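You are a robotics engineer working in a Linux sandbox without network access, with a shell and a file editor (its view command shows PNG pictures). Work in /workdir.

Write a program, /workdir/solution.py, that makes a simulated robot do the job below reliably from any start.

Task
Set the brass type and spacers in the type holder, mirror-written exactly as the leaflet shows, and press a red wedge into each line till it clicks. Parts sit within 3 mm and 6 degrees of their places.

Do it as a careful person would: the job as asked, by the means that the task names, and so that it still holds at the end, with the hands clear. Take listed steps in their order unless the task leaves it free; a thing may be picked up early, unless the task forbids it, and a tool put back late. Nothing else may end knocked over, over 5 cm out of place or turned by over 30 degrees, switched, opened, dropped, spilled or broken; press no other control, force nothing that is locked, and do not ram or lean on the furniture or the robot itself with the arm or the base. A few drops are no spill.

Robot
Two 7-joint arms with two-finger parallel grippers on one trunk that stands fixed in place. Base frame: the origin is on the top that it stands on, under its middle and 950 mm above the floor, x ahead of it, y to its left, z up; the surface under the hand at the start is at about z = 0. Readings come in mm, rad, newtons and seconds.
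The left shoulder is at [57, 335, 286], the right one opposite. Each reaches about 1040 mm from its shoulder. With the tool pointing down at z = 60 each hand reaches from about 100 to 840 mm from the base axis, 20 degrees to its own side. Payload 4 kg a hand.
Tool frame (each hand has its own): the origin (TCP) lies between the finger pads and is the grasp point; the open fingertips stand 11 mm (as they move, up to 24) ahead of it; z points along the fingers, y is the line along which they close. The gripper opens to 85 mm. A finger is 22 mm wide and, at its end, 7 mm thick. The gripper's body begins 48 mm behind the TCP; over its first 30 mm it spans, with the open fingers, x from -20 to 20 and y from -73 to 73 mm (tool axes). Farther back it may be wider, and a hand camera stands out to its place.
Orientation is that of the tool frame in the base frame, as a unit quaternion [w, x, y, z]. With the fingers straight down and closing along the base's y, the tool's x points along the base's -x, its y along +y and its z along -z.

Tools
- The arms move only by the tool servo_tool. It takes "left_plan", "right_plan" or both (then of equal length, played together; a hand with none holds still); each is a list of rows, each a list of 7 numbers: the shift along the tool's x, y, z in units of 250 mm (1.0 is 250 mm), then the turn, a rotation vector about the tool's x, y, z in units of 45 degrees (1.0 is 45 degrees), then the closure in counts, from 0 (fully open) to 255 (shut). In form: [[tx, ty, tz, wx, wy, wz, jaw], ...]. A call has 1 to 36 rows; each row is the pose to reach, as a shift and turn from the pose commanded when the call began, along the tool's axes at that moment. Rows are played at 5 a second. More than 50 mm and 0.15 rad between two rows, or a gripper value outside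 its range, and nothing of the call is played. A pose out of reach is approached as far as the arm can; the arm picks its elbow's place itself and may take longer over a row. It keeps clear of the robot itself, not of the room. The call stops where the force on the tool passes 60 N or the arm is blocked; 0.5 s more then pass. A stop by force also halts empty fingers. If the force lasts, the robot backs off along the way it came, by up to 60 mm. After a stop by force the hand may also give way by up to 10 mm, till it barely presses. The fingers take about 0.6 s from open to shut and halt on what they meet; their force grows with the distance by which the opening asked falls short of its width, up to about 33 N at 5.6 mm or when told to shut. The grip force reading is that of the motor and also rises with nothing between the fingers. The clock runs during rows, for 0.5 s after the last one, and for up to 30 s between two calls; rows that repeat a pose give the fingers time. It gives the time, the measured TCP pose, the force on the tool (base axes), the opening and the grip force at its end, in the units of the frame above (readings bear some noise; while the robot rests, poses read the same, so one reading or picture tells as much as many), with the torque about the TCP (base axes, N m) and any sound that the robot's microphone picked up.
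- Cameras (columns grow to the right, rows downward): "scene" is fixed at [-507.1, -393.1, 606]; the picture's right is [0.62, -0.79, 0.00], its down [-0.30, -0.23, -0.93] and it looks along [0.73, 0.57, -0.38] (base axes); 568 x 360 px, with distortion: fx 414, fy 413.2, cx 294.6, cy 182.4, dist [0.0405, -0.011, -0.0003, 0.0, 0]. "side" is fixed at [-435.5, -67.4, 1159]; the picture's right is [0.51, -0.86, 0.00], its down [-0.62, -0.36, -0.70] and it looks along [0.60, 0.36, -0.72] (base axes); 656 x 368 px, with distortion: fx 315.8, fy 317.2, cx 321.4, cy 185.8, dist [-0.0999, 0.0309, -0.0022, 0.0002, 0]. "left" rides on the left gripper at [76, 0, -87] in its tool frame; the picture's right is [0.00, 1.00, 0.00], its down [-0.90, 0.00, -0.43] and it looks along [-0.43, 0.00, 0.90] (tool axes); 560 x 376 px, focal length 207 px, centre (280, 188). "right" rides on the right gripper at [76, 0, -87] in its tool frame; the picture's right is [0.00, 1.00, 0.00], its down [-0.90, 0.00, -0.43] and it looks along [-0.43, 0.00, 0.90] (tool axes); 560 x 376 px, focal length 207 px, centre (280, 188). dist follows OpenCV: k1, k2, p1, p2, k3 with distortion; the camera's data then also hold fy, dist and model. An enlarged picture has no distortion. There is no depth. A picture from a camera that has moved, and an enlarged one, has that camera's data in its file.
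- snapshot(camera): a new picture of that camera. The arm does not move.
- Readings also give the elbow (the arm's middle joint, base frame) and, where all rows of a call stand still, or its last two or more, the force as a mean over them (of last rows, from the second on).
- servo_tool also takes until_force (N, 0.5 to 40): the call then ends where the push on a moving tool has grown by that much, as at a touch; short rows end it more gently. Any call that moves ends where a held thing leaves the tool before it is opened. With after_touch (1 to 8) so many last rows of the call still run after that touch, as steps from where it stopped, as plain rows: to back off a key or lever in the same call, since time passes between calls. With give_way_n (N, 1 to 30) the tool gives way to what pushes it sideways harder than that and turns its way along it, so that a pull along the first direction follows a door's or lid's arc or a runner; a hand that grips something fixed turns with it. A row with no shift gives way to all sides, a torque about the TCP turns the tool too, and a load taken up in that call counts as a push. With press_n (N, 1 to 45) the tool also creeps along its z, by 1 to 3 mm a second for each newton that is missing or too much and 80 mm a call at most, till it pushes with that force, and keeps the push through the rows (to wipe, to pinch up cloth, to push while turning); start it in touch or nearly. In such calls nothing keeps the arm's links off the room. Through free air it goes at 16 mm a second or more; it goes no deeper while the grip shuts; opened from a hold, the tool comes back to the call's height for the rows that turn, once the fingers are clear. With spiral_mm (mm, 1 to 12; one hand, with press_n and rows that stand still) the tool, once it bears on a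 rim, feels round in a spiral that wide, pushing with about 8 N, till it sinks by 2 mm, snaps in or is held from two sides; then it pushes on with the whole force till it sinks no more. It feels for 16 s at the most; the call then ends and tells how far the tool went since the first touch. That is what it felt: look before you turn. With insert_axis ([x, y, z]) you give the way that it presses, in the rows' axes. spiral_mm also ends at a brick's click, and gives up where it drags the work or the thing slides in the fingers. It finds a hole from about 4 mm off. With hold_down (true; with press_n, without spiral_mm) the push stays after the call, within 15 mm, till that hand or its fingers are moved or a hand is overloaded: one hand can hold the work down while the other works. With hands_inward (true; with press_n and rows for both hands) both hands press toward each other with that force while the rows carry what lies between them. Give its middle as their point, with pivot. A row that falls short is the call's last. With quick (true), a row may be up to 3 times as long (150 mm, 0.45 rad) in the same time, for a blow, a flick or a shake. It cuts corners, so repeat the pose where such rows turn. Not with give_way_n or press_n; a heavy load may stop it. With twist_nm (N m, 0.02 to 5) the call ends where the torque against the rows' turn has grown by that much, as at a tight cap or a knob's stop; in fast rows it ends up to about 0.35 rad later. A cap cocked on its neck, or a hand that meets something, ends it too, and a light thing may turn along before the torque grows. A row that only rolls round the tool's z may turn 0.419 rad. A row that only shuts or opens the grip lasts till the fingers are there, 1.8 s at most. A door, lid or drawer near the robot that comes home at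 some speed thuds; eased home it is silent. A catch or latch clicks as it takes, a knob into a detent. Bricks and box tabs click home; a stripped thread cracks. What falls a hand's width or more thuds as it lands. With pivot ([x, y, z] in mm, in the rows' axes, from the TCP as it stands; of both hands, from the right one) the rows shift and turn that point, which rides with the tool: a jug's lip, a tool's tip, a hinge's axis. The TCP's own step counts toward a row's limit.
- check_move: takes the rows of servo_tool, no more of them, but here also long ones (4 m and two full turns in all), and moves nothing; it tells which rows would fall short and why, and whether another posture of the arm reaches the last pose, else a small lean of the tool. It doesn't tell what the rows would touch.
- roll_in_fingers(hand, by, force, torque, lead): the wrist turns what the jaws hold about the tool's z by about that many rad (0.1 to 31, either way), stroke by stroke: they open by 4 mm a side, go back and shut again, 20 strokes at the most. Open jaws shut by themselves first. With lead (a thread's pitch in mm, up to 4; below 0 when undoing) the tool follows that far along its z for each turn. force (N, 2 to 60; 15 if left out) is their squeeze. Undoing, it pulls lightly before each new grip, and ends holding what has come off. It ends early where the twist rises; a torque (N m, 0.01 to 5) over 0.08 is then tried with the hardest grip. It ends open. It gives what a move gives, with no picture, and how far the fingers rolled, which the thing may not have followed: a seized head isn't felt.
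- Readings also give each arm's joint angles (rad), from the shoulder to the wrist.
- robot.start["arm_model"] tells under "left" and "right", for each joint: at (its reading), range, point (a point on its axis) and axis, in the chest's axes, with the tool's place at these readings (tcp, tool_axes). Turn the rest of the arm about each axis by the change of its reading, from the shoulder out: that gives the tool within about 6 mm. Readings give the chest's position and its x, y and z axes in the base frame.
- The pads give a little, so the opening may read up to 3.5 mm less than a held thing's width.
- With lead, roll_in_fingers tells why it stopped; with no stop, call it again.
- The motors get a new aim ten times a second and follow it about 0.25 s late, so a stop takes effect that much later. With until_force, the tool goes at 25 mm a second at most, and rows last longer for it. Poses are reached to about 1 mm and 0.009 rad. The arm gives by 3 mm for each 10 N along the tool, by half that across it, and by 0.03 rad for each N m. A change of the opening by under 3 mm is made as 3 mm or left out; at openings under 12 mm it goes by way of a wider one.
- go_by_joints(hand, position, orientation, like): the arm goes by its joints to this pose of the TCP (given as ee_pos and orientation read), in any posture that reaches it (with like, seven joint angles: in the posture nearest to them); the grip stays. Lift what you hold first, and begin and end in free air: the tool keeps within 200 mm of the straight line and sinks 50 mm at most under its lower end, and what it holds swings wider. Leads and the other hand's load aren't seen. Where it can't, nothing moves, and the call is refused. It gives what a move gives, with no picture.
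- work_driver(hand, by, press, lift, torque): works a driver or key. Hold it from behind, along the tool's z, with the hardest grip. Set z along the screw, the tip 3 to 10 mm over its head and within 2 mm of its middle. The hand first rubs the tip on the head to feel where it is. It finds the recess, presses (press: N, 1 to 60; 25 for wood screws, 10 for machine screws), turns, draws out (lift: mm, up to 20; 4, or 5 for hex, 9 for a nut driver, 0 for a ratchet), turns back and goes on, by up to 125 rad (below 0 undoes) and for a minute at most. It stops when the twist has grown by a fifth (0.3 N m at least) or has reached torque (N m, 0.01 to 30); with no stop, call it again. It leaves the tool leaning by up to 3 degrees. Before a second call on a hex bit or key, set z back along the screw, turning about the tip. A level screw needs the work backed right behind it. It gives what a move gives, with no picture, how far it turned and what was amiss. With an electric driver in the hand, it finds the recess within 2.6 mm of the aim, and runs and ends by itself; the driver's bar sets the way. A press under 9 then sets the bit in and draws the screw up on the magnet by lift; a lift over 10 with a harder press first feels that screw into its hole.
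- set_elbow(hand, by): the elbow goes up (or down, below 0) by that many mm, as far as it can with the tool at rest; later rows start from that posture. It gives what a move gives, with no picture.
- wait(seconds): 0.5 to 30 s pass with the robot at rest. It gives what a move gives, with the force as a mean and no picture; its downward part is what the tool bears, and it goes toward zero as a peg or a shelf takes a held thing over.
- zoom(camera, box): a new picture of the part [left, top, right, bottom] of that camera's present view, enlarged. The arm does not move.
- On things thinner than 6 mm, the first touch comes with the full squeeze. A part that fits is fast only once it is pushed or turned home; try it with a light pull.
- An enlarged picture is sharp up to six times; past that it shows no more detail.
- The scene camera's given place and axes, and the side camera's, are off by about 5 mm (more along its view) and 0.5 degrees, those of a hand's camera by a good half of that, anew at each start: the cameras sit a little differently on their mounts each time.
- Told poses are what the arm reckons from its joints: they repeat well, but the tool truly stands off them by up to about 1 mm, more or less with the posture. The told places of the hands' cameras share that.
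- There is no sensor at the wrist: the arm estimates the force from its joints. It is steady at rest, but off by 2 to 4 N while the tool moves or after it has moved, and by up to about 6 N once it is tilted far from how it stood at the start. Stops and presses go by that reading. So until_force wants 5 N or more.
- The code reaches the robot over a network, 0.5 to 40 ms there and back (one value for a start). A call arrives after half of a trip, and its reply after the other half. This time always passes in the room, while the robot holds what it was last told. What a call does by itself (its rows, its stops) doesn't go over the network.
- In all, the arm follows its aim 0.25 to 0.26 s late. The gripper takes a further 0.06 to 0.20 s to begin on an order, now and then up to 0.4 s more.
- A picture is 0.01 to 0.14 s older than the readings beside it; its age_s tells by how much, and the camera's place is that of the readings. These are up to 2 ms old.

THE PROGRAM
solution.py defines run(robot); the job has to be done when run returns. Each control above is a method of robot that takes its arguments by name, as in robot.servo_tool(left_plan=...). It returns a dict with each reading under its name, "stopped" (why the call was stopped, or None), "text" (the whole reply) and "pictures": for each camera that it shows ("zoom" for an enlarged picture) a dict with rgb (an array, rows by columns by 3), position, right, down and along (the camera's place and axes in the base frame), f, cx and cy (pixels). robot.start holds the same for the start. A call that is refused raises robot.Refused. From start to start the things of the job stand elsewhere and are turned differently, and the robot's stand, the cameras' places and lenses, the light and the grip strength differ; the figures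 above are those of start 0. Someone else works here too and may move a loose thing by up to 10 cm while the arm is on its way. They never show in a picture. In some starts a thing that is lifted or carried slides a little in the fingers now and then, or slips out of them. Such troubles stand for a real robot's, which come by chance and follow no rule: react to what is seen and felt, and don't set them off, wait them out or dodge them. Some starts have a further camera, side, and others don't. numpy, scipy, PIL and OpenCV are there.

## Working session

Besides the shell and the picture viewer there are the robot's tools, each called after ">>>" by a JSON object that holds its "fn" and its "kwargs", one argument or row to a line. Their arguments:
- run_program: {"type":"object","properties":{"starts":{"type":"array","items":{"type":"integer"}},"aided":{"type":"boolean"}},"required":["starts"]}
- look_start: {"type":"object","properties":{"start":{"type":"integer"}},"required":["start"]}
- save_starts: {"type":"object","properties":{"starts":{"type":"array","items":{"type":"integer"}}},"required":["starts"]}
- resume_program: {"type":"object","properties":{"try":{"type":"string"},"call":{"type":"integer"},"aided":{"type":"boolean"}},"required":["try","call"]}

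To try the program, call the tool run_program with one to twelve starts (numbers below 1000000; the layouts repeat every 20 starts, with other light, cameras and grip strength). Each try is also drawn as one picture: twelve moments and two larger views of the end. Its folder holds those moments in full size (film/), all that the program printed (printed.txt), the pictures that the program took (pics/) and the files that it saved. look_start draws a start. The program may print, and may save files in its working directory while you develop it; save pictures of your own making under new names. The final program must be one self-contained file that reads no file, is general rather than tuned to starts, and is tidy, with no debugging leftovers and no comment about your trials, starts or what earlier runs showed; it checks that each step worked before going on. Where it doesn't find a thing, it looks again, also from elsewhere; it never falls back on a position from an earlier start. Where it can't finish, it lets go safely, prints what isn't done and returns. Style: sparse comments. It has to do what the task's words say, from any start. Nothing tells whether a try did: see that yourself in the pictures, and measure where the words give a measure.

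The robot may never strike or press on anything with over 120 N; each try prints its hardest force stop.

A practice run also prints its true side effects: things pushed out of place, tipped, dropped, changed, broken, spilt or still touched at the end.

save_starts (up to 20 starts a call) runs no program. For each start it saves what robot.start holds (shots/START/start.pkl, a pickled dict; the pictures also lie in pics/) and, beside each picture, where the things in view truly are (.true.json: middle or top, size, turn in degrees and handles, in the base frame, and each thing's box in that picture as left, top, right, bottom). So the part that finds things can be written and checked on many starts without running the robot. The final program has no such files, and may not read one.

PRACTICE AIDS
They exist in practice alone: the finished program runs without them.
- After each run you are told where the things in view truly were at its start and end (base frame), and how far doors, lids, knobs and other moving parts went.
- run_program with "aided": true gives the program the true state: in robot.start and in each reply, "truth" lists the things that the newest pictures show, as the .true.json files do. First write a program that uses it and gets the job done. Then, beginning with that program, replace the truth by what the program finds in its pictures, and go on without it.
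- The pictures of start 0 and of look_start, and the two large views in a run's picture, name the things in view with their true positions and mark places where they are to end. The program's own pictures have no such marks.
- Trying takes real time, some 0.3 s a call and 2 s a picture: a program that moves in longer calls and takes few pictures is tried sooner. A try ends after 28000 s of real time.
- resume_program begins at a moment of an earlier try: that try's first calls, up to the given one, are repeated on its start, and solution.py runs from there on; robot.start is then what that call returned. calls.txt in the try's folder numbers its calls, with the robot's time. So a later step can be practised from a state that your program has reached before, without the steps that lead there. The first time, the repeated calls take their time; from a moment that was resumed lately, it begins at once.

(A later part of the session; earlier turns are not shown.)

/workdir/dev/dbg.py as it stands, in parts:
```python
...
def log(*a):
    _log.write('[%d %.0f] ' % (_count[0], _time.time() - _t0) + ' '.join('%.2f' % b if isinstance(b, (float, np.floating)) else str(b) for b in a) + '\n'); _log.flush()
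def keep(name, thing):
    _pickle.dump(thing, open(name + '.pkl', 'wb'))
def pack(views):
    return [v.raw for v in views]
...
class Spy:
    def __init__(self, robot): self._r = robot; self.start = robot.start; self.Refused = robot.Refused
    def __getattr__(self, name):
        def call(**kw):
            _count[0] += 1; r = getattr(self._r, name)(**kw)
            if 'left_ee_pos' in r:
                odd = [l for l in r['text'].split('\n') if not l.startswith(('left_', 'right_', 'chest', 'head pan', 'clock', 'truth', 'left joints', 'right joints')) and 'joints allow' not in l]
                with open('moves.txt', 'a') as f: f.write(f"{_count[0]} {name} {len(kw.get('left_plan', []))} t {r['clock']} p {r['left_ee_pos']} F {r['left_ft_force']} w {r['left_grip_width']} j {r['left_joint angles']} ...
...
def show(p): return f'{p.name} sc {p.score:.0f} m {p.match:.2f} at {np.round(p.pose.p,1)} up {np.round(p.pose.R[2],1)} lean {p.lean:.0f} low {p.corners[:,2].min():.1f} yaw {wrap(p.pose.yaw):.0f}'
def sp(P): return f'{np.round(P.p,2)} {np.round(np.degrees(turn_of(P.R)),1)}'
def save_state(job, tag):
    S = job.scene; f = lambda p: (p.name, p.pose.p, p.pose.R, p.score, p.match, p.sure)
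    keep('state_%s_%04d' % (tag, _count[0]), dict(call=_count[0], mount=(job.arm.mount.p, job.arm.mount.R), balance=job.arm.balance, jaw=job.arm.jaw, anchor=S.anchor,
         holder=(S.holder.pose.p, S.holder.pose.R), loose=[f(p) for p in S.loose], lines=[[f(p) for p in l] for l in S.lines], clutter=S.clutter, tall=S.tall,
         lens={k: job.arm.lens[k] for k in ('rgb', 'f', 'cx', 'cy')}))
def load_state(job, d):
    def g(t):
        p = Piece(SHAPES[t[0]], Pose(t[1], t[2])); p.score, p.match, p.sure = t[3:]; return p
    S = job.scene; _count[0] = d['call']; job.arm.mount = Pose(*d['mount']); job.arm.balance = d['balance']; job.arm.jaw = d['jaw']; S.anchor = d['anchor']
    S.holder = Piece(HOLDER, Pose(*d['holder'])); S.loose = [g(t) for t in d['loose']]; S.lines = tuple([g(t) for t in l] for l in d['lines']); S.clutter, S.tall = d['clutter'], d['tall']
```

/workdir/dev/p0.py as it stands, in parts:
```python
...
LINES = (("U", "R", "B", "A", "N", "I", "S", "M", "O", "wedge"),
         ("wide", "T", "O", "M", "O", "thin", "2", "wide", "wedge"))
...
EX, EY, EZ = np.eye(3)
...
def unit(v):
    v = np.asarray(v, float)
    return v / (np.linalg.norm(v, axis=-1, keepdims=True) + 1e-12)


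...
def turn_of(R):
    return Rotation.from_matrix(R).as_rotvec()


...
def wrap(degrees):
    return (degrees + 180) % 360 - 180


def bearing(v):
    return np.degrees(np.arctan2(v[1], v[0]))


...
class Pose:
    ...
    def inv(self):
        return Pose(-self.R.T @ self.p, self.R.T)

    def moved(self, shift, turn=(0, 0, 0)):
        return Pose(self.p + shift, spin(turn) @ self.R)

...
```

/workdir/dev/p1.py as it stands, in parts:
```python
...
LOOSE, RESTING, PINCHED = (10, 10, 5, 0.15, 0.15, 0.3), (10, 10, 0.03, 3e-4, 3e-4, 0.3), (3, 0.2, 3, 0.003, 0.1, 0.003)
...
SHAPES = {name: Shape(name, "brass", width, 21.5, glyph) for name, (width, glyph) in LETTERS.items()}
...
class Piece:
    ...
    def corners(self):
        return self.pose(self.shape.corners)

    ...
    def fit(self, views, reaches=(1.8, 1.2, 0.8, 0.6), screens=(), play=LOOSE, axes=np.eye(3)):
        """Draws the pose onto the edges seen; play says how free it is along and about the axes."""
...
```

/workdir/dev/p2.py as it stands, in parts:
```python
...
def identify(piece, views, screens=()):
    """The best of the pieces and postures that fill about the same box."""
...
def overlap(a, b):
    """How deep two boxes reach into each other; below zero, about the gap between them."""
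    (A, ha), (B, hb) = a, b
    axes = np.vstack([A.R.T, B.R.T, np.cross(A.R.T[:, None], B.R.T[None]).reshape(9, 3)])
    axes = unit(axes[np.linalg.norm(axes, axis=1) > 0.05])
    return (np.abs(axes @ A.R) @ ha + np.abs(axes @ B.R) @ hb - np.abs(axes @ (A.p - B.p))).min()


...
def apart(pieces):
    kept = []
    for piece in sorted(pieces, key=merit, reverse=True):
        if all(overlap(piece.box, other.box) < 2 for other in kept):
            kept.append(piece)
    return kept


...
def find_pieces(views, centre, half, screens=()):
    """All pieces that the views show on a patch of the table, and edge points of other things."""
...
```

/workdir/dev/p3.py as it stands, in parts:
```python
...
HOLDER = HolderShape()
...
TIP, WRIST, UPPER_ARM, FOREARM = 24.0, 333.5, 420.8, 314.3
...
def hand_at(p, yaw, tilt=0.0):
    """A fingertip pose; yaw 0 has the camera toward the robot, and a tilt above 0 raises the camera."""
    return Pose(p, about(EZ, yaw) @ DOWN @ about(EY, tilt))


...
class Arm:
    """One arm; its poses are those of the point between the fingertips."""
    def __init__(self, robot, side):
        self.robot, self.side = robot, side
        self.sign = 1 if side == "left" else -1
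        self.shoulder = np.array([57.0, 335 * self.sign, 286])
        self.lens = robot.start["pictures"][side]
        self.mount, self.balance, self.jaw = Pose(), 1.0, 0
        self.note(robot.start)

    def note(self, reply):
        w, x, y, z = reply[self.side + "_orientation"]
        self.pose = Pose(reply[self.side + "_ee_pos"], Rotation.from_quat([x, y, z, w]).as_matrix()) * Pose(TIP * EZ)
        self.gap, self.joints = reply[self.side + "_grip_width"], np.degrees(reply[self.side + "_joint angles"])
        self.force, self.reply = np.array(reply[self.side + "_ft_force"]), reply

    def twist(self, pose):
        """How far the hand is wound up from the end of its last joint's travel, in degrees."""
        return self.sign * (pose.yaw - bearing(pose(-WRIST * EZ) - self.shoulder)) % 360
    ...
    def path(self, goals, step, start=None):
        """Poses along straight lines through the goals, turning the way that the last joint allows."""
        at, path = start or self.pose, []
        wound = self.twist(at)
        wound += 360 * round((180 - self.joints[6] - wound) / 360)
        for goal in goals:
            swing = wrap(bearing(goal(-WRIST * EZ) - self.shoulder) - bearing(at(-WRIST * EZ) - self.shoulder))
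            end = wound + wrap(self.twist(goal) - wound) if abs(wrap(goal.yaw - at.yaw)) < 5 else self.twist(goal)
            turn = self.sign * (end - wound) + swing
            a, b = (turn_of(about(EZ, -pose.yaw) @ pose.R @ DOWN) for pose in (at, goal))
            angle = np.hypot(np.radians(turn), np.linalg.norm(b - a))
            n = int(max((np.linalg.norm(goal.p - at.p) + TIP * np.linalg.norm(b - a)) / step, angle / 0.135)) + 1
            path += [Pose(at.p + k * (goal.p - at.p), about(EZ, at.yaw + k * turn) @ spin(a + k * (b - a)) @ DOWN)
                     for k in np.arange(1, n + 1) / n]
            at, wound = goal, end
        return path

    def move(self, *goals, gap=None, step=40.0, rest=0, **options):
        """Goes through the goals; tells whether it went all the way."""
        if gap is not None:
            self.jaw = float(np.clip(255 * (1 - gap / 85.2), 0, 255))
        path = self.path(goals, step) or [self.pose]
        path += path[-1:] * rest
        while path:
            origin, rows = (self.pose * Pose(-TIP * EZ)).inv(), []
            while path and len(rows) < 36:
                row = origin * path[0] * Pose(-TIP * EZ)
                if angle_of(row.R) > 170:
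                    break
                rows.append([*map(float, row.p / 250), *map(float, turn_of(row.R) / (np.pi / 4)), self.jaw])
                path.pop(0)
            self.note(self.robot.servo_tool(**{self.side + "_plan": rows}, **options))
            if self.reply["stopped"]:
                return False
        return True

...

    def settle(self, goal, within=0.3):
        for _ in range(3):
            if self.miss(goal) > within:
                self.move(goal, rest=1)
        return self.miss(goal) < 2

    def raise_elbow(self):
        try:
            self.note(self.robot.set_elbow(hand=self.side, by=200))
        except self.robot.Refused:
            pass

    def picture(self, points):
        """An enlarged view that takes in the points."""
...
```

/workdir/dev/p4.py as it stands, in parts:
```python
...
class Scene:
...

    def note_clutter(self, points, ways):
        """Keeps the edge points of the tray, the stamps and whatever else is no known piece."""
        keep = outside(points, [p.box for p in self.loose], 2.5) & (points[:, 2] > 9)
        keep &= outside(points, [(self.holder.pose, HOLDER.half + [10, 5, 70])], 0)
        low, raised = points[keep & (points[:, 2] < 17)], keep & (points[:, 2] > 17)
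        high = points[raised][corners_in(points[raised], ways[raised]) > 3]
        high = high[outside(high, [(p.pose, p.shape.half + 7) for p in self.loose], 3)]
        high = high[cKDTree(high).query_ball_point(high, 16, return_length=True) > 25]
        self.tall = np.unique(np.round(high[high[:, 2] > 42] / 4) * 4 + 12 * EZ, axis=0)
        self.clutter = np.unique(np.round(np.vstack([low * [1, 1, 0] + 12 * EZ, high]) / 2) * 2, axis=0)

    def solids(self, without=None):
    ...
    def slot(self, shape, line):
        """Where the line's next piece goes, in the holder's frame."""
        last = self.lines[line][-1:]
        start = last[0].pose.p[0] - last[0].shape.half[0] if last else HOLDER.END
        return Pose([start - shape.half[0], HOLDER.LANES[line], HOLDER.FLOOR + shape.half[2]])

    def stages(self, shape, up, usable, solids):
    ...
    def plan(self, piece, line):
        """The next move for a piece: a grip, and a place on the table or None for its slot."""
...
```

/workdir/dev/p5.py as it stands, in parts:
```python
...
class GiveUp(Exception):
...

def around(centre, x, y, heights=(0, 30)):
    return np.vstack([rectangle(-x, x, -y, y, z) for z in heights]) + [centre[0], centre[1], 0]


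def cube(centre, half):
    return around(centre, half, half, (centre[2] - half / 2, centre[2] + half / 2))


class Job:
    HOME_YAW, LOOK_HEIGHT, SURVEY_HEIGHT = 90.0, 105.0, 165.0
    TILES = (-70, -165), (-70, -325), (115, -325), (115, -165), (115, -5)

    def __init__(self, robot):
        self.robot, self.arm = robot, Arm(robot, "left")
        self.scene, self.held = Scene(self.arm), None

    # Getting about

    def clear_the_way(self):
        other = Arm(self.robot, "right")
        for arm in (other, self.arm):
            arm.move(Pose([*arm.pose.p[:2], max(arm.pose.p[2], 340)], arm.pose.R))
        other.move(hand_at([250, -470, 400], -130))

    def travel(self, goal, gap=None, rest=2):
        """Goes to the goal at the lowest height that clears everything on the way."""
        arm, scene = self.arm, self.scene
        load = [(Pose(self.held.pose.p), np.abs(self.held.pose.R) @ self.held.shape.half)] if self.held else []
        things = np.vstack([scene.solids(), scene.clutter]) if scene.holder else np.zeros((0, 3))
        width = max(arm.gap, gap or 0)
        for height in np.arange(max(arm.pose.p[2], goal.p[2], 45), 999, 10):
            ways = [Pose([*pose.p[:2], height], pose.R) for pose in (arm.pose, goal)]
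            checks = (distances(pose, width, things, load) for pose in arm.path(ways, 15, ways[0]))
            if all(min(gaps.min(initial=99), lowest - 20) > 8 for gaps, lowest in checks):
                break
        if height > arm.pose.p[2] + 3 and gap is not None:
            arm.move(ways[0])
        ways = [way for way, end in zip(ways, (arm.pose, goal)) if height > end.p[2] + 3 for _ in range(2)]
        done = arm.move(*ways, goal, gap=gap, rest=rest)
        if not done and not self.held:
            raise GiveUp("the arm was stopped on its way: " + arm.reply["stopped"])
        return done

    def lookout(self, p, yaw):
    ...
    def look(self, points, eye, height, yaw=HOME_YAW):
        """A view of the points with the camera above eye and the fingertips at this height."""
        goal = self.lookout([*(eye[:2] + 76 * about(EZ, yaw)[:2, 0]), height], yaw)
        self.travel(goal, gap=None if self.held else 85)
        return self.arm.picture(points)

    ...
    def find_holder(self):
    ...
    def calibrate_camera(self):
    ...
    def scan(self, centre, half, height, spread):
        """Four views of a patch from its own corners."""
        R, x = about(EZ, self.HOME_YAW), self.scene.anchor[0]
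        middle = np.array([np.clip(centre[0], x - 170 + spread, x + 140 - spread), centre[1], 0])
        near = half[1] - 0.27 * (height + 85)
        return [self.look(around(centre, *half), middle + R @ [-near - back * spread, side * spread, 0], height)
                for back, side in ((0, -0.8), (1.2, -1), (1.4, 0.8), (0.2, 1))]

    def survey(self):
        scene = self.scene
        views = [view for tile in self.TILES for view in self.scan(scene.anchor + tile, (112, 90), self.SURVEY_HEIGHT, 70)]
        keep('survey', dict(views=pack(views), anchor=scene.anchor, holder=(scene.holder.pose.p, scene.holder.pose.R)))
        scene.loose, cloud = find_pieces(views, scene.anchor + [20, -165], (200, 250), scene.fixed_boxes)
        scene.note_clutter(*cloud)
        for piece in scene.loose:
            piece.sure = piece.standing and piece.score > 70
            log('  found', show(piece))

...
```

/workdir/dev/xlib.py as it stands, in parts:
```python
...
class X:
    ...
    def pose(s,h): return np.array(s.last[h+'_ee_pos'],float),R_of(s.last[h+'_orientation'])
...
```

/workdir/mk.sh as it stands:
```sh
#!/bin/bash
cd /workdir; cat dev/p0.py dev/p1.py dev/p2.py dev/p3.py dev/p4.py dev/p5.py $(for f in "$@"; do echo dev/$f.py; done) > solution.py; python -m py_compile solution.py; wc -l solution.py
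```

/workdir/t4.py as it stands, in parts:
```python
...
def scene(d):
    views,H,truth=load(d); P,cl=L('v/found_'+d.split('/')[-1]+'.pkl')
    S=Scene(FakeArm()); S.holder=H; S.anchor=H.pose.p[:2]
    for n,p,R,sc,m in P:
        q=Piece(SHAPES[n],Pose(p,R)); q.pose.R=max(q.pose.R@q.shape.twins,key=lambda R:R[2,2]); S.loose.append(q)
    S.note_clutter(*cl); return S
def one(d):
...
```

View /workdir/v/a.png

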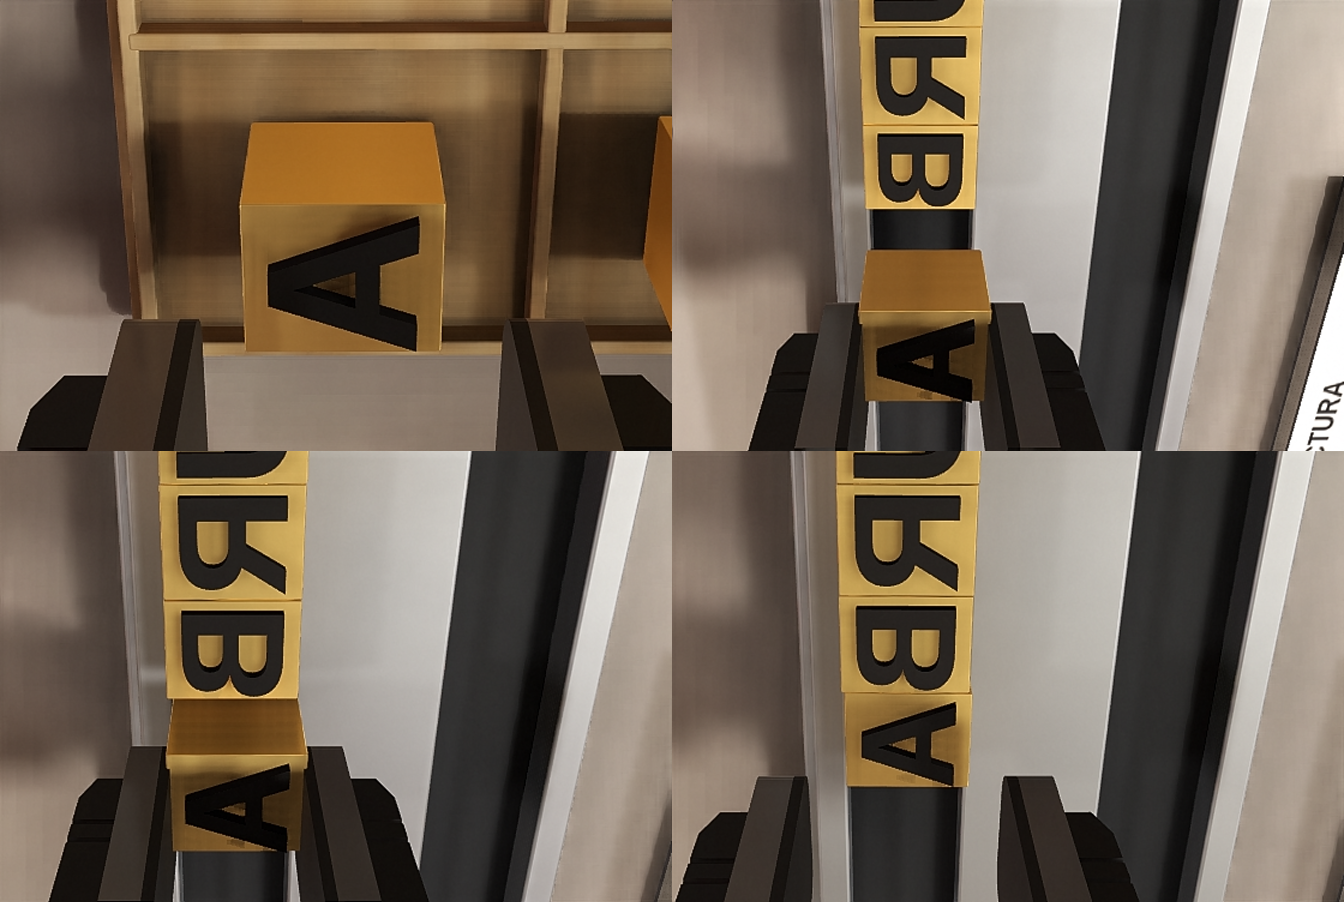

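```bash
cd /workdir && cat > dev/e6.py <<'E'
def run(robot):
    arm=Arm(Spy(robot),'left'); log(list(robot.start.keys()))
    g=hand_at([324,80,90],90); arm.move(g,rest=2); log('first',g.inv()(arm.pose.p))
    for k in range(4): arm.move(); log('zero',g.inv()(arm.pose.p))
    for k in range(8):
        b=arm.pose; arm.move(g,rest=(0,3)[k%2]); log('corr',g.inv()(arm.pose.p), np.degrees(turn_of(g.R.T@arm.pose.R)))
    for k in range(10):
        b=arm.pose; arm.move(b.moved([0,0.2,0])); log('step',arm.pose.p-b.p)
    for k in range(8):
        b=arm.pose; arm.move(b.moved([0,0,4*(-1)**k])); log('z',arm.pose.p-b.p)
    for k in range(4):
        b=arm.pose; arm.move(b.moved([0,0,4*(-1)**k]),until_force=6); log('zf',arm.pose.p-b.p)
E
./mk.sh dbg e6
```

```text
1278 solution.py
```

>>> {"fn": "resume_program", "kwargs": {
  "try": "008_start19",
  "call": 5
}}

```text
start 19: the program crashed; ended at 10 s after 0 calls; force stops 0; side effects: none; picture: runs/009_start19/film.png
truly, at the start (base frame, mm): type holder middle [300.0, 96.0, 13.0], turned -90.0 degrees; brass letter u middle [310.0, -112.0, 21.0], turned 18.0 degrees; brass letter r middle [365.0, -227.0, 21.0], turned -45.0 degrees; brass letter b middle [382.0, -20.0, 12.0], turned -40.0 degrees; brass letter a middle [408.0, -71.0, 21.0], turned -92.0 degrees; brass letter n middle [360.0, -110.0, 21.0], turned -92.0 degrees; brass letter i middle [404.0, -191.0, 21.0], turned -92.0 degrees; brass letter s middle [314.0, -68.0, 21.0], turned -92.0 degrees; brass letter m middle [299.0, -222.0, 21.0], turned -10.0 degrees; brass letter o middle [359.0, -150.0, 21.0], turned -92.0 degrees; wide spacer middle [267.0, -267.0, 19.0], turned 79.0 degrees; brass letter t middle [309.0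, -27.0, 12.0], turned -85.0 degrees; brass letter o middle [357.0, -190.0, 21.0], turned -92.0 degrees; brass letter m middle [361.0, -70.0, 21.0], turned -92.0 degrees; brass letter o middle [216.0, -166.0, 12.0], turned -77.0 degrees; thin spacer middle [273.0, -118.0, 19.0], turned 73.0 degrees
truly, at the end (base frame, mm): type holder middle [300.0, 96.0, 13.0], turned -90.0 degrees; brass letter u middle [310.0, -112.0, 21.0], turned 18.0 degrees; brass letter r middle [365.0, -227.0, 21.0], turned -45.0 degrees; brass letter b middle [382.0, -20.0, 12.0], turned -40.0 degrees; brass letter a middle [408.0, -71.0, 21.0], turned -92.0 degrees; brass letter n middle [360.0, -110.0, 21.0], turned -92.0 degrees; brass letter i middle [404.0, -191.0, 21.0], turned -92.0 degrees; brass letter s middle [314.0, -68.0, 21.0], turned -92.0 degrees; brass letter m middle [299.0, -222.0, 21.0], turned -10.0 degrees; brass letter o middle [359.0, -150.0, 21.0], turned -92.0 degrees; wide spacer middle [267.0, -267.0, 19.0], turned 79.0 degrees; brass letter t middle [309.0, -27.0, 12.0], turned -85.0 degrees; brass letter o middle [357.0, -190.0, 21.0], turned -92.0 degrees; brass letter m middle [361.0, -70.0, 21.0], turned -92.0 degrees; brass letter o middle [216.0, -166.0, 12.0], turned -77.0 degrees; thin spacer middle [273.0, -118.0, 19.0], turned 73.0 degrees
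Traceback (most recent call last):
  File "solution.py", line 1268, in run
    arm=Arm(Spy(robot),'left'); log(list(robot.start.keys()))
  File "solution.py", line 693, in __init__
    self.lens = robot.start["pictures"][side]
                ~~~~~~~~~~~~~~~~~~~~~~~^^^^^^
KeyError: 'left'
```

```bash
cd /workdir && cut -c1-400 $(ls -d runs/009*)/log.txt
```

```text
(no output)
```

```bash
cd /workdir && python - <<'E'
s=open('dev/dbg.py').read()
s=s.replace("    def __init__(self, robot): self._r = robot; self.start = robot.start; self.Refused = robot.Refused","""    def __init__(self, robot):
        self._r = robot; self.start = dict(robot.start); self.Refused = robot.Refused
        if 'left' not in self.start.get('pictures', {}):
            r = robot.snapshot(camera='left'); _count[0] += 1
            self.start['pictures'] = dict(left=r['pictures']['left'], right=r['pictures']['left'])
            if 'left_ee_pos' not in self.start: self.start.update({k: v for k, v in robot.wait(seconds=0.5).items() if k != 'pictures'}); _count[0] += 1""")
s=s.replace("_count[0] = d['call'];","_count[0] += d['call'];")
open('dev/dbg.py','w').write(s)
E
sed -i 's/robot.start.keys()/arm.reply.keys()/' dev/e6.py; ./mk.sh dbg e6
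```

```text
1283 solution.py
```

>>> {"fn": "resume_program", "kwargs": {
  "try": "008_start19",
  "call": 4
}}

```text
start 19: the program ran to its end; ended at 39 s after 36 calls; force stops 0; side effects: none; picture: runs/010_start19/film.png
truly, at the start (base frame, mm): type holder middle [300.0, 96.0, 13.0], turned -90.0 degrees; brass letter u middle [310.0, -112.0, 21.0], turned 18.0 degrees; brass letter r middle [365.0, -227.0, 21.0], turned -45.0 degrees; brass letter b middle [382.0, -20.0, 12.0], turned -40.0 degrees; brass letter a middle [408.0, -71.0, 21.0], turned -92.0 degrees; brass letter n middle [360.0, -110.0, 21.0], turned -92.0 degrees; brass letter i middle [404.0, -191.0, 21.0], turned -92.0 degrees; brass letter s middle [314.0, -68.0, 21.0], turned -92.0 degrees; brass letter m middle [299.0, -222.0, 21.0], turned -10.0 degrees; brass letter o middle [359.0, -150.0, 21.0], turned -92.0 degrees; wide spacer middle [267.0, -267.0, 19.0], turned 79.0 degrees; brass letter t middle [309.0, -27.0, 12.0], turned -85.0 degrees; brass letter o middle [357.0, -190.0, 21.0], turned -92.0 degrees; brass letter m middle [361.0, -70.0, 21.0], turned -92.0 degrees; brass letter o middle [216.0, -166.0, 12.0], turned -77.0 degrees; thin spacer middle [273.0, -118.0, 19.0], turned 73.0 degrees
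truly, at the end (base frame, mm): type holder middle [300.0, 96.0, 13.0], turned -90.0 degrees; brass letter u middle [310.0, -112.0, 21.0], turned 18.0 degrees; brass letter r middle [365.0, -227.0, 21.0], turned -45.0 degrees; brass letter b middle [382.0, -20.0, 12.0], turned -40.0 degrees; brass letter a middle [408.0, -71.0, 21.0], turned -92.0 degrees; brass letter n middle [360.0, -110.0, 21.0], turned -92.0 degrees; brass letter i middle [404.0, -191.0, 21.0], turned -92.0 degrees; brass letter s middle [314.0, -68.0, 21.0], turned -92.0 degrees; brass letter m middle [299.0, -222.0, 21.0], turned -10.0 degrees; brass letter o middle [359.0, -150.0, 21.0], turned -92.0 degrees; wide spacer middle [267.0, -267.0, 19.0], turned 79.0 degrees; brass letter t middle [309.0, -27.0, 12.0], turned -85.0 degrees; brass letter o middle [357.0, -190.0, 21.0], turned -92.0 degrees; brass letter m middle [361.0, -70.0, 21.0], turned -92.0 degrees; brass letter o middle [216.0, -166.0, 12.0], turned -77.0 degrees; thin spacer middle [273.0, -118.0, 19.0], turned 73.0 degrees
```

```bash
cd /workdir && cut -c1-600 $(ls -d runs/010*)/log.txt
```

```text
[1 17] ['stopped', 'text', 'clock', 'left_ee_pos', 'left_orientation', 'left_ft_force', 'left_mean force', 'left_ft_torque', 'left_grip_width', 'left_finger_force', 'left_joint angles', 'left_elbow', 'right_ee_pos', 'right_orientation', 'right_ft_force', 'right_mean force', 'right_ft_torque', 'right_grip_width', 'right_finger_force', 'right_joint angles', 'right_elbow', "left joints allow a turn about the tool's z of", 'chest position', 'chest axes', 'head pan, tilt', 'pictures', 'arm_model']
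[2 21] first [-0.17 -0.9   0.7 ]
[3 23] zero [-0.13 -1.03  0.6 ]
[4 24] zero [-0.13 -1.03  0.5 ]
[5 26] zero [-0.13 -1.03  0.6 ]
[6 27] zero [-0.13 -1.03  0.6 ]
[7 28] corr [-0.13 -0.03 -0.6 ] [ 0.08 -0.08 -0.  ]
[8 31] corr [-0.53  0.07  0.7 ] [ 0.08 -0.08 -0.  ]
[9 32] corr [-0.33 -0.03 -0.5 ] [ 0.08 -0.08 -0.  ]
[10 35] corr [ 0.34  0.2  -0.1 ] [ 0.    0.32 -0.  ]
[11 36] corr [ 0.73 -0.8   0.4 ] [-0.   -0.16 -0.  ]
[12 38] corr [-0.27 -0.1  -0.5 ] [-0.   -0.16 -0.  ]
[13 39] corr [-0.26  0.3   0.7 ] [ 0.    0.32 -0.  ]
[14 40] corr [ 0.23  0.3  -0.2 ] [-0.   -0.16 -0.  ]
[15 42] step [0.  0.  0.1]
[16 43] step [ 0.1  1.  -0.1]
[17 44] step [ 0.  -0.2  0.1]
[18 45] step [ 0.   0.1 -0.1]
[19 47] step [0. 0. 0.]
[20 48] step [0. 0. 0.]
[21 49] step [0.3 0.8 0.3]
[22 51] step [ 0.1 -0.1  0.2]
[23 52] step [ 0.   0.  -0.1]
[24 53] step [0.  0.1 0. ]
[25 54] z [ 0.13 -0.03  3.8 ]
[26 56] z [-0.33  0.43 -3.9 ]
[27 57] z [-0.07 -0.13  4.7 ]
[28 59] z [-0.23  0.23 -4.7 ]
[29 60] z [ 0.13 -0.03  4.5 ]
[30 61] z [-0.03 -0.27 -4.6 ]
[31 62] z [ 0.23 -0.03  4.4 ]
[32 64] z [-0.43  0.13 -4.5 ]
[33 65] zf [ 0.43 -0.03  4.8 ]
[34 66] zf [-0.13 -0.17 -5.2 ]
[35 67] zf [0.03 0.17 5.  ]
[36 68] zf [-0.23  0.23 -4.7 ]
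```

```bash
cd /workdir && python - <<'E'
s=open('dev/p3.py').read()
s=s.replace('''        self.note(robot.start)

    def note(self, reply):
        w, x, y, z = reply[self.side + "_orientation"]
        self.pose = Pose(reply[self.side + "_ee_pos"], Rotation.from_quat([x, y, z, w]).as_matrix()) * Pose(TIP * EZ)
''','''        self.note(robot.start)

    def note(self, reply, aim=None):
        """Takes in the readings, and keeps track of the pose commanded, from which rows count."""
        w, x, y, z = reply[self.side + "_orientation"]
        self.pose = Pose(reply[self.side + "_ee_pos"], Rotation.from_quat([x, y, z, w]).as_matrix()) * Pose(TIP * EZ)
        if aim is None or reply["stopped"] or self.miss(aim) > 3:
            aim = self.pose
        self.aim = aim.moved(0.15 * (self.pose.p - aim.p), 0.15 * turn_of(self.pose.R @ aim.R.T))
''')
s=s.replace("path = self.path(goals, step) or [self.pose]","path = self.path(goals, step) or [self.aim]")
s=s.replace("at, path = start or self.pose, []","at, path = start or self.aim, []")
s=s.replace("origin, rows = (self.pose * Pose(-TIP * EZ)).inv(), []","origin, rows = (self.aim * Pose(-TIP * EZ)).inv(), []")
s=s.replace('''                path.pop(0)
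            self.note(self.robot.servo_tool(**{self.side + "_plan": rows}, **options))''','''                aim = path.pop(0)
            self.note(self.robot.servo_tool(**{self.side + "_plan": rows}, **options), aim)''')
i=s.index('    def settle('); j=s.index('    def raise_elbow')
s=s[:i]+s[j:]
open('dev/p3.py','w').write(s)

s=open('dev/p5.py').read()
i=s.index('    def survey(self)')
s=s[:i]+'''    def survey(self, tiles, on_holder=False):
        """Notes afresh what lies on these tiles of the table."""
        scene, half = self.scene, np.array([112, 90])
        tiles = scene.anchor + tiles
        views = [view for tile in tiles for view in self.scan(tile, half, self.SURVEY_HEIGHT, 70)]
        keep('survey%04d' % _count[0], dict(views=pack(views), anchor=scene.anchor, holder=(scene.holder.pose.p, scene.holder.pose.R)))
        found, (points, ways) = find_pieces(views, (tiles.max(0) + tiles.min(0)) / 2, np.ptp(tiles, axis=0) / 2 + half, scene.fixed_boxes)
        covered = lambda p: (np.abs(p[..., None, :2] - tiles) < half - 10).all(-1).any(-1)
        for piece in found:
            piece.sure = piece.standing and piece.score > 70
            log('  found', show(piece))
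        scene.loose = apart(found + [piece for piece in scene.loose if not covered(piece.pose.p)])
        scene.note_clutter(points, ways, covered)

    def examine(self, spot):
        """Looks closely at a spot and notes afresh what lies there."""
        scene = self.scene
        here = lambda piece: np.linalg.norm(piece.pose.p[:2] - spot[:2]) < 13
        views = self.scan(spot, (34, 28), self.LOOK_HEIGHT, 65)
        scene.loose = [piece for piece in scene.loose if not here(piece)]
        screens = scene.fixed_boxes + [piece.box for piece in scene.loose if piece.sure]
        for piece in find_pieces(views, spot[:2], (30, 30), screens)[0]:
            if piece.shape.glyph and abs(piece.pose.R[2, 2]) < 0.72 and piece.score > 30:
                log('  first', show(piece))
                facing = unit(piece.pose.R[:, 2] * [1, 1, 0])
                piece.views.append(self.look(cube(piece.pose.p, 25), piece.pose.p + 160 * facing, 90, bearing(-facing)))
                piece = identify(piece.fit(piece.views, (1.0, 0.6), screens), piece.views, screens)
            piece.sure = piece.score > 20
            log('  examined', show(piece))
            if piece.sure:
                scene.loose = [other for other in scene.loose if overlap(piece.box, other.box) < 2] + [piece]
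        keep('near%04d' % _count[0], dict(views=pack(views), spot=spot))

    def find(self, name, last_seen):
        """A piece of this name whose pose is known; looks ever farther afield for it."""
        scene = self.scene
        searches = [[spot[:2] - scene.anchor] for spot in last_seen] + [self.TILES, self.OUTER_TILES]
        for _ in range(30):
            named = sorted((p for p in scene.loose if p.name == name), key=lambda p: (not p.sure, not p.upright, -p.score))
            unsure = [p for p in scene.loose if not p.sure and p.shape.colour == SHAPES[name].colour]
            if named and named[0].sure:
                return named[0]
            if named or unsure:
                self.examine((named + unsure)[0].pose.p)
            elif searches:
                self.survey(searches.pop(0))
            else:
                break
        raise GiveUp(f"no {name} was found")

    # Handling pieces

    def check_grip(self):
        if self.arm.gap < np.ptp(self.held.corners[:, 1]) - 4.5:
            log('LOST', self.held.name, self.arm.gap, self.arm.pose.p, self.arm.reply['stopped'])
            self.held = None
            raise Mishap(self.arm.pose.p)

    def carry(self, *goals, **options):
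        done = self.arm.move(*goals, **options)
        if not done:
            self.arm.move(rest=2)
        self.check_grip()
        return done

    def pick(self, piece, grip):
        arm, scene = self.arm, self.scene
        hand = piece.pose * grip.hand
        up = unit(EZ - hand.R[2, 1] * hand.R[:, 1])
        clear = (piece.corners @ up).max() - hand.p @ up + 11 * abs(hand.R[:, 0] @ up)
        self.travel(hand.moved((clear + 14) * up), gap=grip.gap)
        view = arm.picture(cube(piece.pose.p, 22))
        others = [other.box for other in (scene.holder, *scene.loose) if other is not piece]
        seen = Piece(piece.shape, piece.pose).fit([view], (3, 2, 1.2, 0.8, 0.6), others, RESTING)
        log('hover', show(seen), 'shift', seen.pose.p - piece.pose.p, wrap(seen.pose.yaw - piece.pose.yaw))
        piece.sure = False
        if seen.match < 0.38:
            raise Mishap(piece.pose.p)
        hand = seen.pose * grip.hand
        arm.move(hand.moved((clear + 3) * up))
        arm.move(hand, until_force=8)
        miss = hand.inv()(arm.pose.p)
        if np.linalg.norm(miss) < 3:
            arm.move(gap=0)
        log('closed', arm.gap, grip.width, miss, arm.force)
        if not -4 < arm.gap - grip.width < 1.5:
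            arm.move(gap=grip.gap)
            arm.move(arm.aim.moved((clear + 14) * up))
            raise Mishap(piece.pose.p)
        self.held = Piece(piece.shape, (grip.hand * Pose(miss * [1, 0, 1])).inv())
        scene.loose.remove(piece)
        self.carry(arm.aim.moved((clear + 14) * up))

    def check_hold(self, points=()):
        """A view of the held piece, which also tells where it sits in the fingers now."""
        arm = self.arm
        expected = arm.pose * self.held.pose
        view = arm.picture(np.vstack([cube(expected.p, 20), *points]))
        seen = Piece(self.held.shape, expected).fit([view], (3, 2, 1.2, 0.8, 0.6), play=PINCHED, axes=arm.pose.R)
        slide, ray = seen.pose.p - expected.p, unit(expected.p - view.pose.p)
        log('hold', seen.match, sp(expected.inv() * seen.pose), 'across', np.linalg.norm(np.cross(slide, ray)), 'gap', arm.gap)
        if np.linalg.norm(np.cross(slide, ray)) < 1.2:
            seen.pose = seen.pose.moved(-(slide @ ray) * ray)
        if seen.match > 0.4:
            self.held.pose = arm.pose.inv() * seen.pose
        view.screens.append(seen.box)
        return view

    def release(self, rise):
        arm = self.arm
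        piece, self.held = Piece(self.held.shape, arm.pose * self.held.pose), None
        arm.move(gap=np.ptp(piece.corners @ arm.pose.R[:, 1]) + 7)
        arm.move(arm.aim.moved(rise * EZ), rest=1)
        return piece

    def put_down(self, goal):
        arm = self.arm
        self.travel(goal.moved(14 * EZ) * self.held.pose.inv())
        self.check_hold()
        hand = goal * self.held.pose.inv()
        self.carry(hand.moved(5 * EZ))
        self.carry(hand.moved(-0.3 * EZ), until_force=6, step=2)
        log('put', arm.pose.p - hand.p, arm.force)
        piece = self.release(30)
        view = arm.picture(cube(piece.pose.p, 22))
        piece.pose = goal
        piece.fit([view], (3, 2, 1.2, 0.8, 0.6), play=RESTING)
        piece.sure = piece.match > 0.5
        log('staged', show(piece), 'shift', piece.pose.p - goal.p)
        self.scene.loose.append(piece)

    def track_holder(self, view):
        """Refits the holder; tells whether it was still about where it had been."""
        scene = self.scene
        seen = Piece(HOLDER, scene.holder.pose).fit([view], (3, 2, 1.2, 0.8, 0.6), [p.box for p in scene.placed], RESTING)
        log('channel', seen.match, sp(scene.holder.pose.inv() * seen.pose))
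        if seen.match > 0.55:
            scene.holder = seen
        return seen.match > 0.55

    def beside(self, slot):
        return self.scene.holder.pose(around([slot.p[0], slot.p[1] / 3], 45, 40, [HOLDER.TOP]))

    def insert(self, line):
        arm, scene, shape = self.arm, self.scene, self.held.shape
        slot, wedge = scene.slot(shape, line), shape.name == "wedge"
        hand = lambda x, y, z: scene.holder.pose * slot.moved([x, y, z]) * self.held.pose.inv()
        back = 0 if wedge else 4
        for side in (0, 0, 0.7, -0.7, 1.4, -1.4):
            self.travel(hand(-back, 0, 28))
            if not self.track_holder(self.check_hold([self.beside(slot)])):
                self.find_holder()
                continue
            self.carry(hand(-back, side, 25))
            self.carry(hand(-back, side, 0.2), until_force=7, step=5)
            height = (arm.pose.p - hand(0, 0, 0).p)[2]
            log('lowered', hand(-back, 0, 0).inv()(arm.pose.p), arm.force, arm.reply['stopped'])
            if height < (6 if wedge else 3):
                break
            self.carry(arm.aim.moved(12 * EZ))
        else:
            raise GiveUp(f"the {shape.name} would not go into its line")
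        if not wedge:
            self.carry(hand(scene.slack(line) + 0.5, side / 2, height + 0.2), step=2.5)
            log('slid', scene.slack(line), hand(0, 0, 0).inv()(arm.pose.p), arm.force)
        grip = self.held.pose.inv()
        self.release(28)
        if wedge:
            self.press_wedge(slot, grip)
        view = arm.picture(self.beside(slot))
        view.screens.append((scene.holder.pose * slot, shape.half))
        self.track_holder(view)
        view.screens.pop()
        piece = Piece(shape, scene.holder.pose * slot).fit([view], (3, 2, 1.2, 0.8, 0.6), scene.fixed_boxes, RESTING)
        log('SET', shape.name, piece.match, sp(slot.inv() * scene.holder.pose.inv() * piece.pose))
        scene.lines[line].append(Piece(shape, Pose([(scene.holder.pose.inv() * piece.pose).p[0], *slot.p[1:]])))

    def press_wedge(self, slot, grip):
        arm = self.arm
        corner = 2 if grip.R[2, 0] < -0.05 else 5
        hand = self.scene.holder.pose * slot * Pose([corner, 0, SHAPES["wedge"].half[2]] - 11 * grip.R[:, 0], grip.R)
        arm.move(hand.moved(12 * EZ), gap=0, rest=2)
        arm.move(hand.moved(-2 * EZ), until_force=6)
        log('touch', arm.pose.p - hand.p, arm.force)
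        for force in (15, 30, 45):
            arm.move(press_n=force, rest=5)
            log('press', force, arm.pose.p - hand.p, arm.force, arm.reply['stopped'])
            if "click" in arm.reply["text"]:
                break
        arm.move(hand.moved(20 * EZ), gap=28, rest=1)

    def set_piece(self, name, line):
        last_seen = []
        for _ in range(10):
            piece = self.find(name, last_seen)
            piece.pose, grip, goal = self.scene.plan(piece, line)
            if grip is None:
                raise GiveUp(f"the {name} lies where the fingers can't take it")
            try:
                self.pick(piece, grip)
                if goal is None:
                    return self.insert(line)
                self.put_down(goal)
            except Mishap as mishap:
                log('MISHAP', mishap.args)
                last_seen = list(mishap.args)
        raise GiveUp(f"the {name} could not be set")
'''
s=s.replace('''def around(centre''','''class Mishap(Exception):
    """A piece was not where it should be; carries the place to look for it."""


def around(centre''',1)
s=s.replace('''(115, -165), (115, -5)
''','''(115, -165), (115, -5)
    OUTER_TILES = (-70, -5), (-70, 100), (115, 100), (115, -440), (-70, -440)
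''')
s=s.replace('''        done = arm.move(*ways, goal, gap=gap, rest=rest)
        if not done and not self.held:
            raise GiveUp("the arm was stopped on its way: " + arm.reply["stopped"])
        return done
''','''        if not (self.carry if self.held else arm.move)(*ways, goal, gap=gap, rest=rest):
            raise GiveUp("the arm was stopped on its way: " + arm.reply["stopped"])
''')
open('dev/p5.py','w').write(s)
s=open('dev/p4.py').read()
s=s.replace("def note_clutter(self, points, ways):","def note_clutter(self, points, ways, covered):")
s=s.replace('''        self.tall = np.unique(np.round(high[high[:, 2] > 42] / 4) * 4 + 12 * EZ, axis=0)
        self.clutter = np.unique(np.round(np.vstack([low * [1, 1, 0] + 12 * EZ, high]) / 2) * 2, axis=0)
''','''        tall, clutter = high[high[:, 2] > 42] + 12 * EZ, np.vstack([low * [1, 1, 0] + 12 * EZ, high])
        self.tall, self.clutter = (np.unique(np.round(np.vstack([old[~covered(old)], new]) / 2) * 2, axis=0)
                                   for old, new in ((self.tall, tall), (self.clutter, clutter)))
''')
s=s.replace('''        return Pose([start - shape.half[0], HOLDER.LANES[line], HOLDER.FLOOR + shape.half[2]])
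''','''        x = (start - HOLDER.END) / 2 if shape.name == "wedge" else start - shape.half[0]
        return Pose([x, HOLDER.LANES[line], HOLDER.FLOOR + shape.half[2]])

    def slack(self, line):
        """By how much the line could be pushed together."""
        pieces = self.lines[line]
        free = HOLDER.END - sum(2 * piece.shape.half[0] for piece in pieces)
        return max(0.0, free - pieces[-1].pose.p[0] + pieces[-1].shape.half[0]) if pieces else 0.0
''')
open('dev/p4.py','w').write(s)
E
sed -i 's/S.note_clutter(\*cl)/S.note_clutter(*cl,lambda p: np.ones(len(p),bool))/' t4.py
cat > dev/e5.py <<'E'
def run(robot):
    job=Job(Spy(robot))
    try:
        job.clear_the_way(); job.find_holder(); job.calibrate_camera(); job.survey(job.TILES); save_state(job,'start')
        for line,names in enumerate(LINES):
            for n in names:
                log('=====',n); job.set_piece(n,line); save_state(job,n)
        job.look(around(job.scene.holder.pose.p,60,100),job.scene.holder.pose.p-50*EY,110)
    except Exception: log(_tb.format_exc())
E
./mk.sh dbg e5
```

```text
1336 solution.py
```

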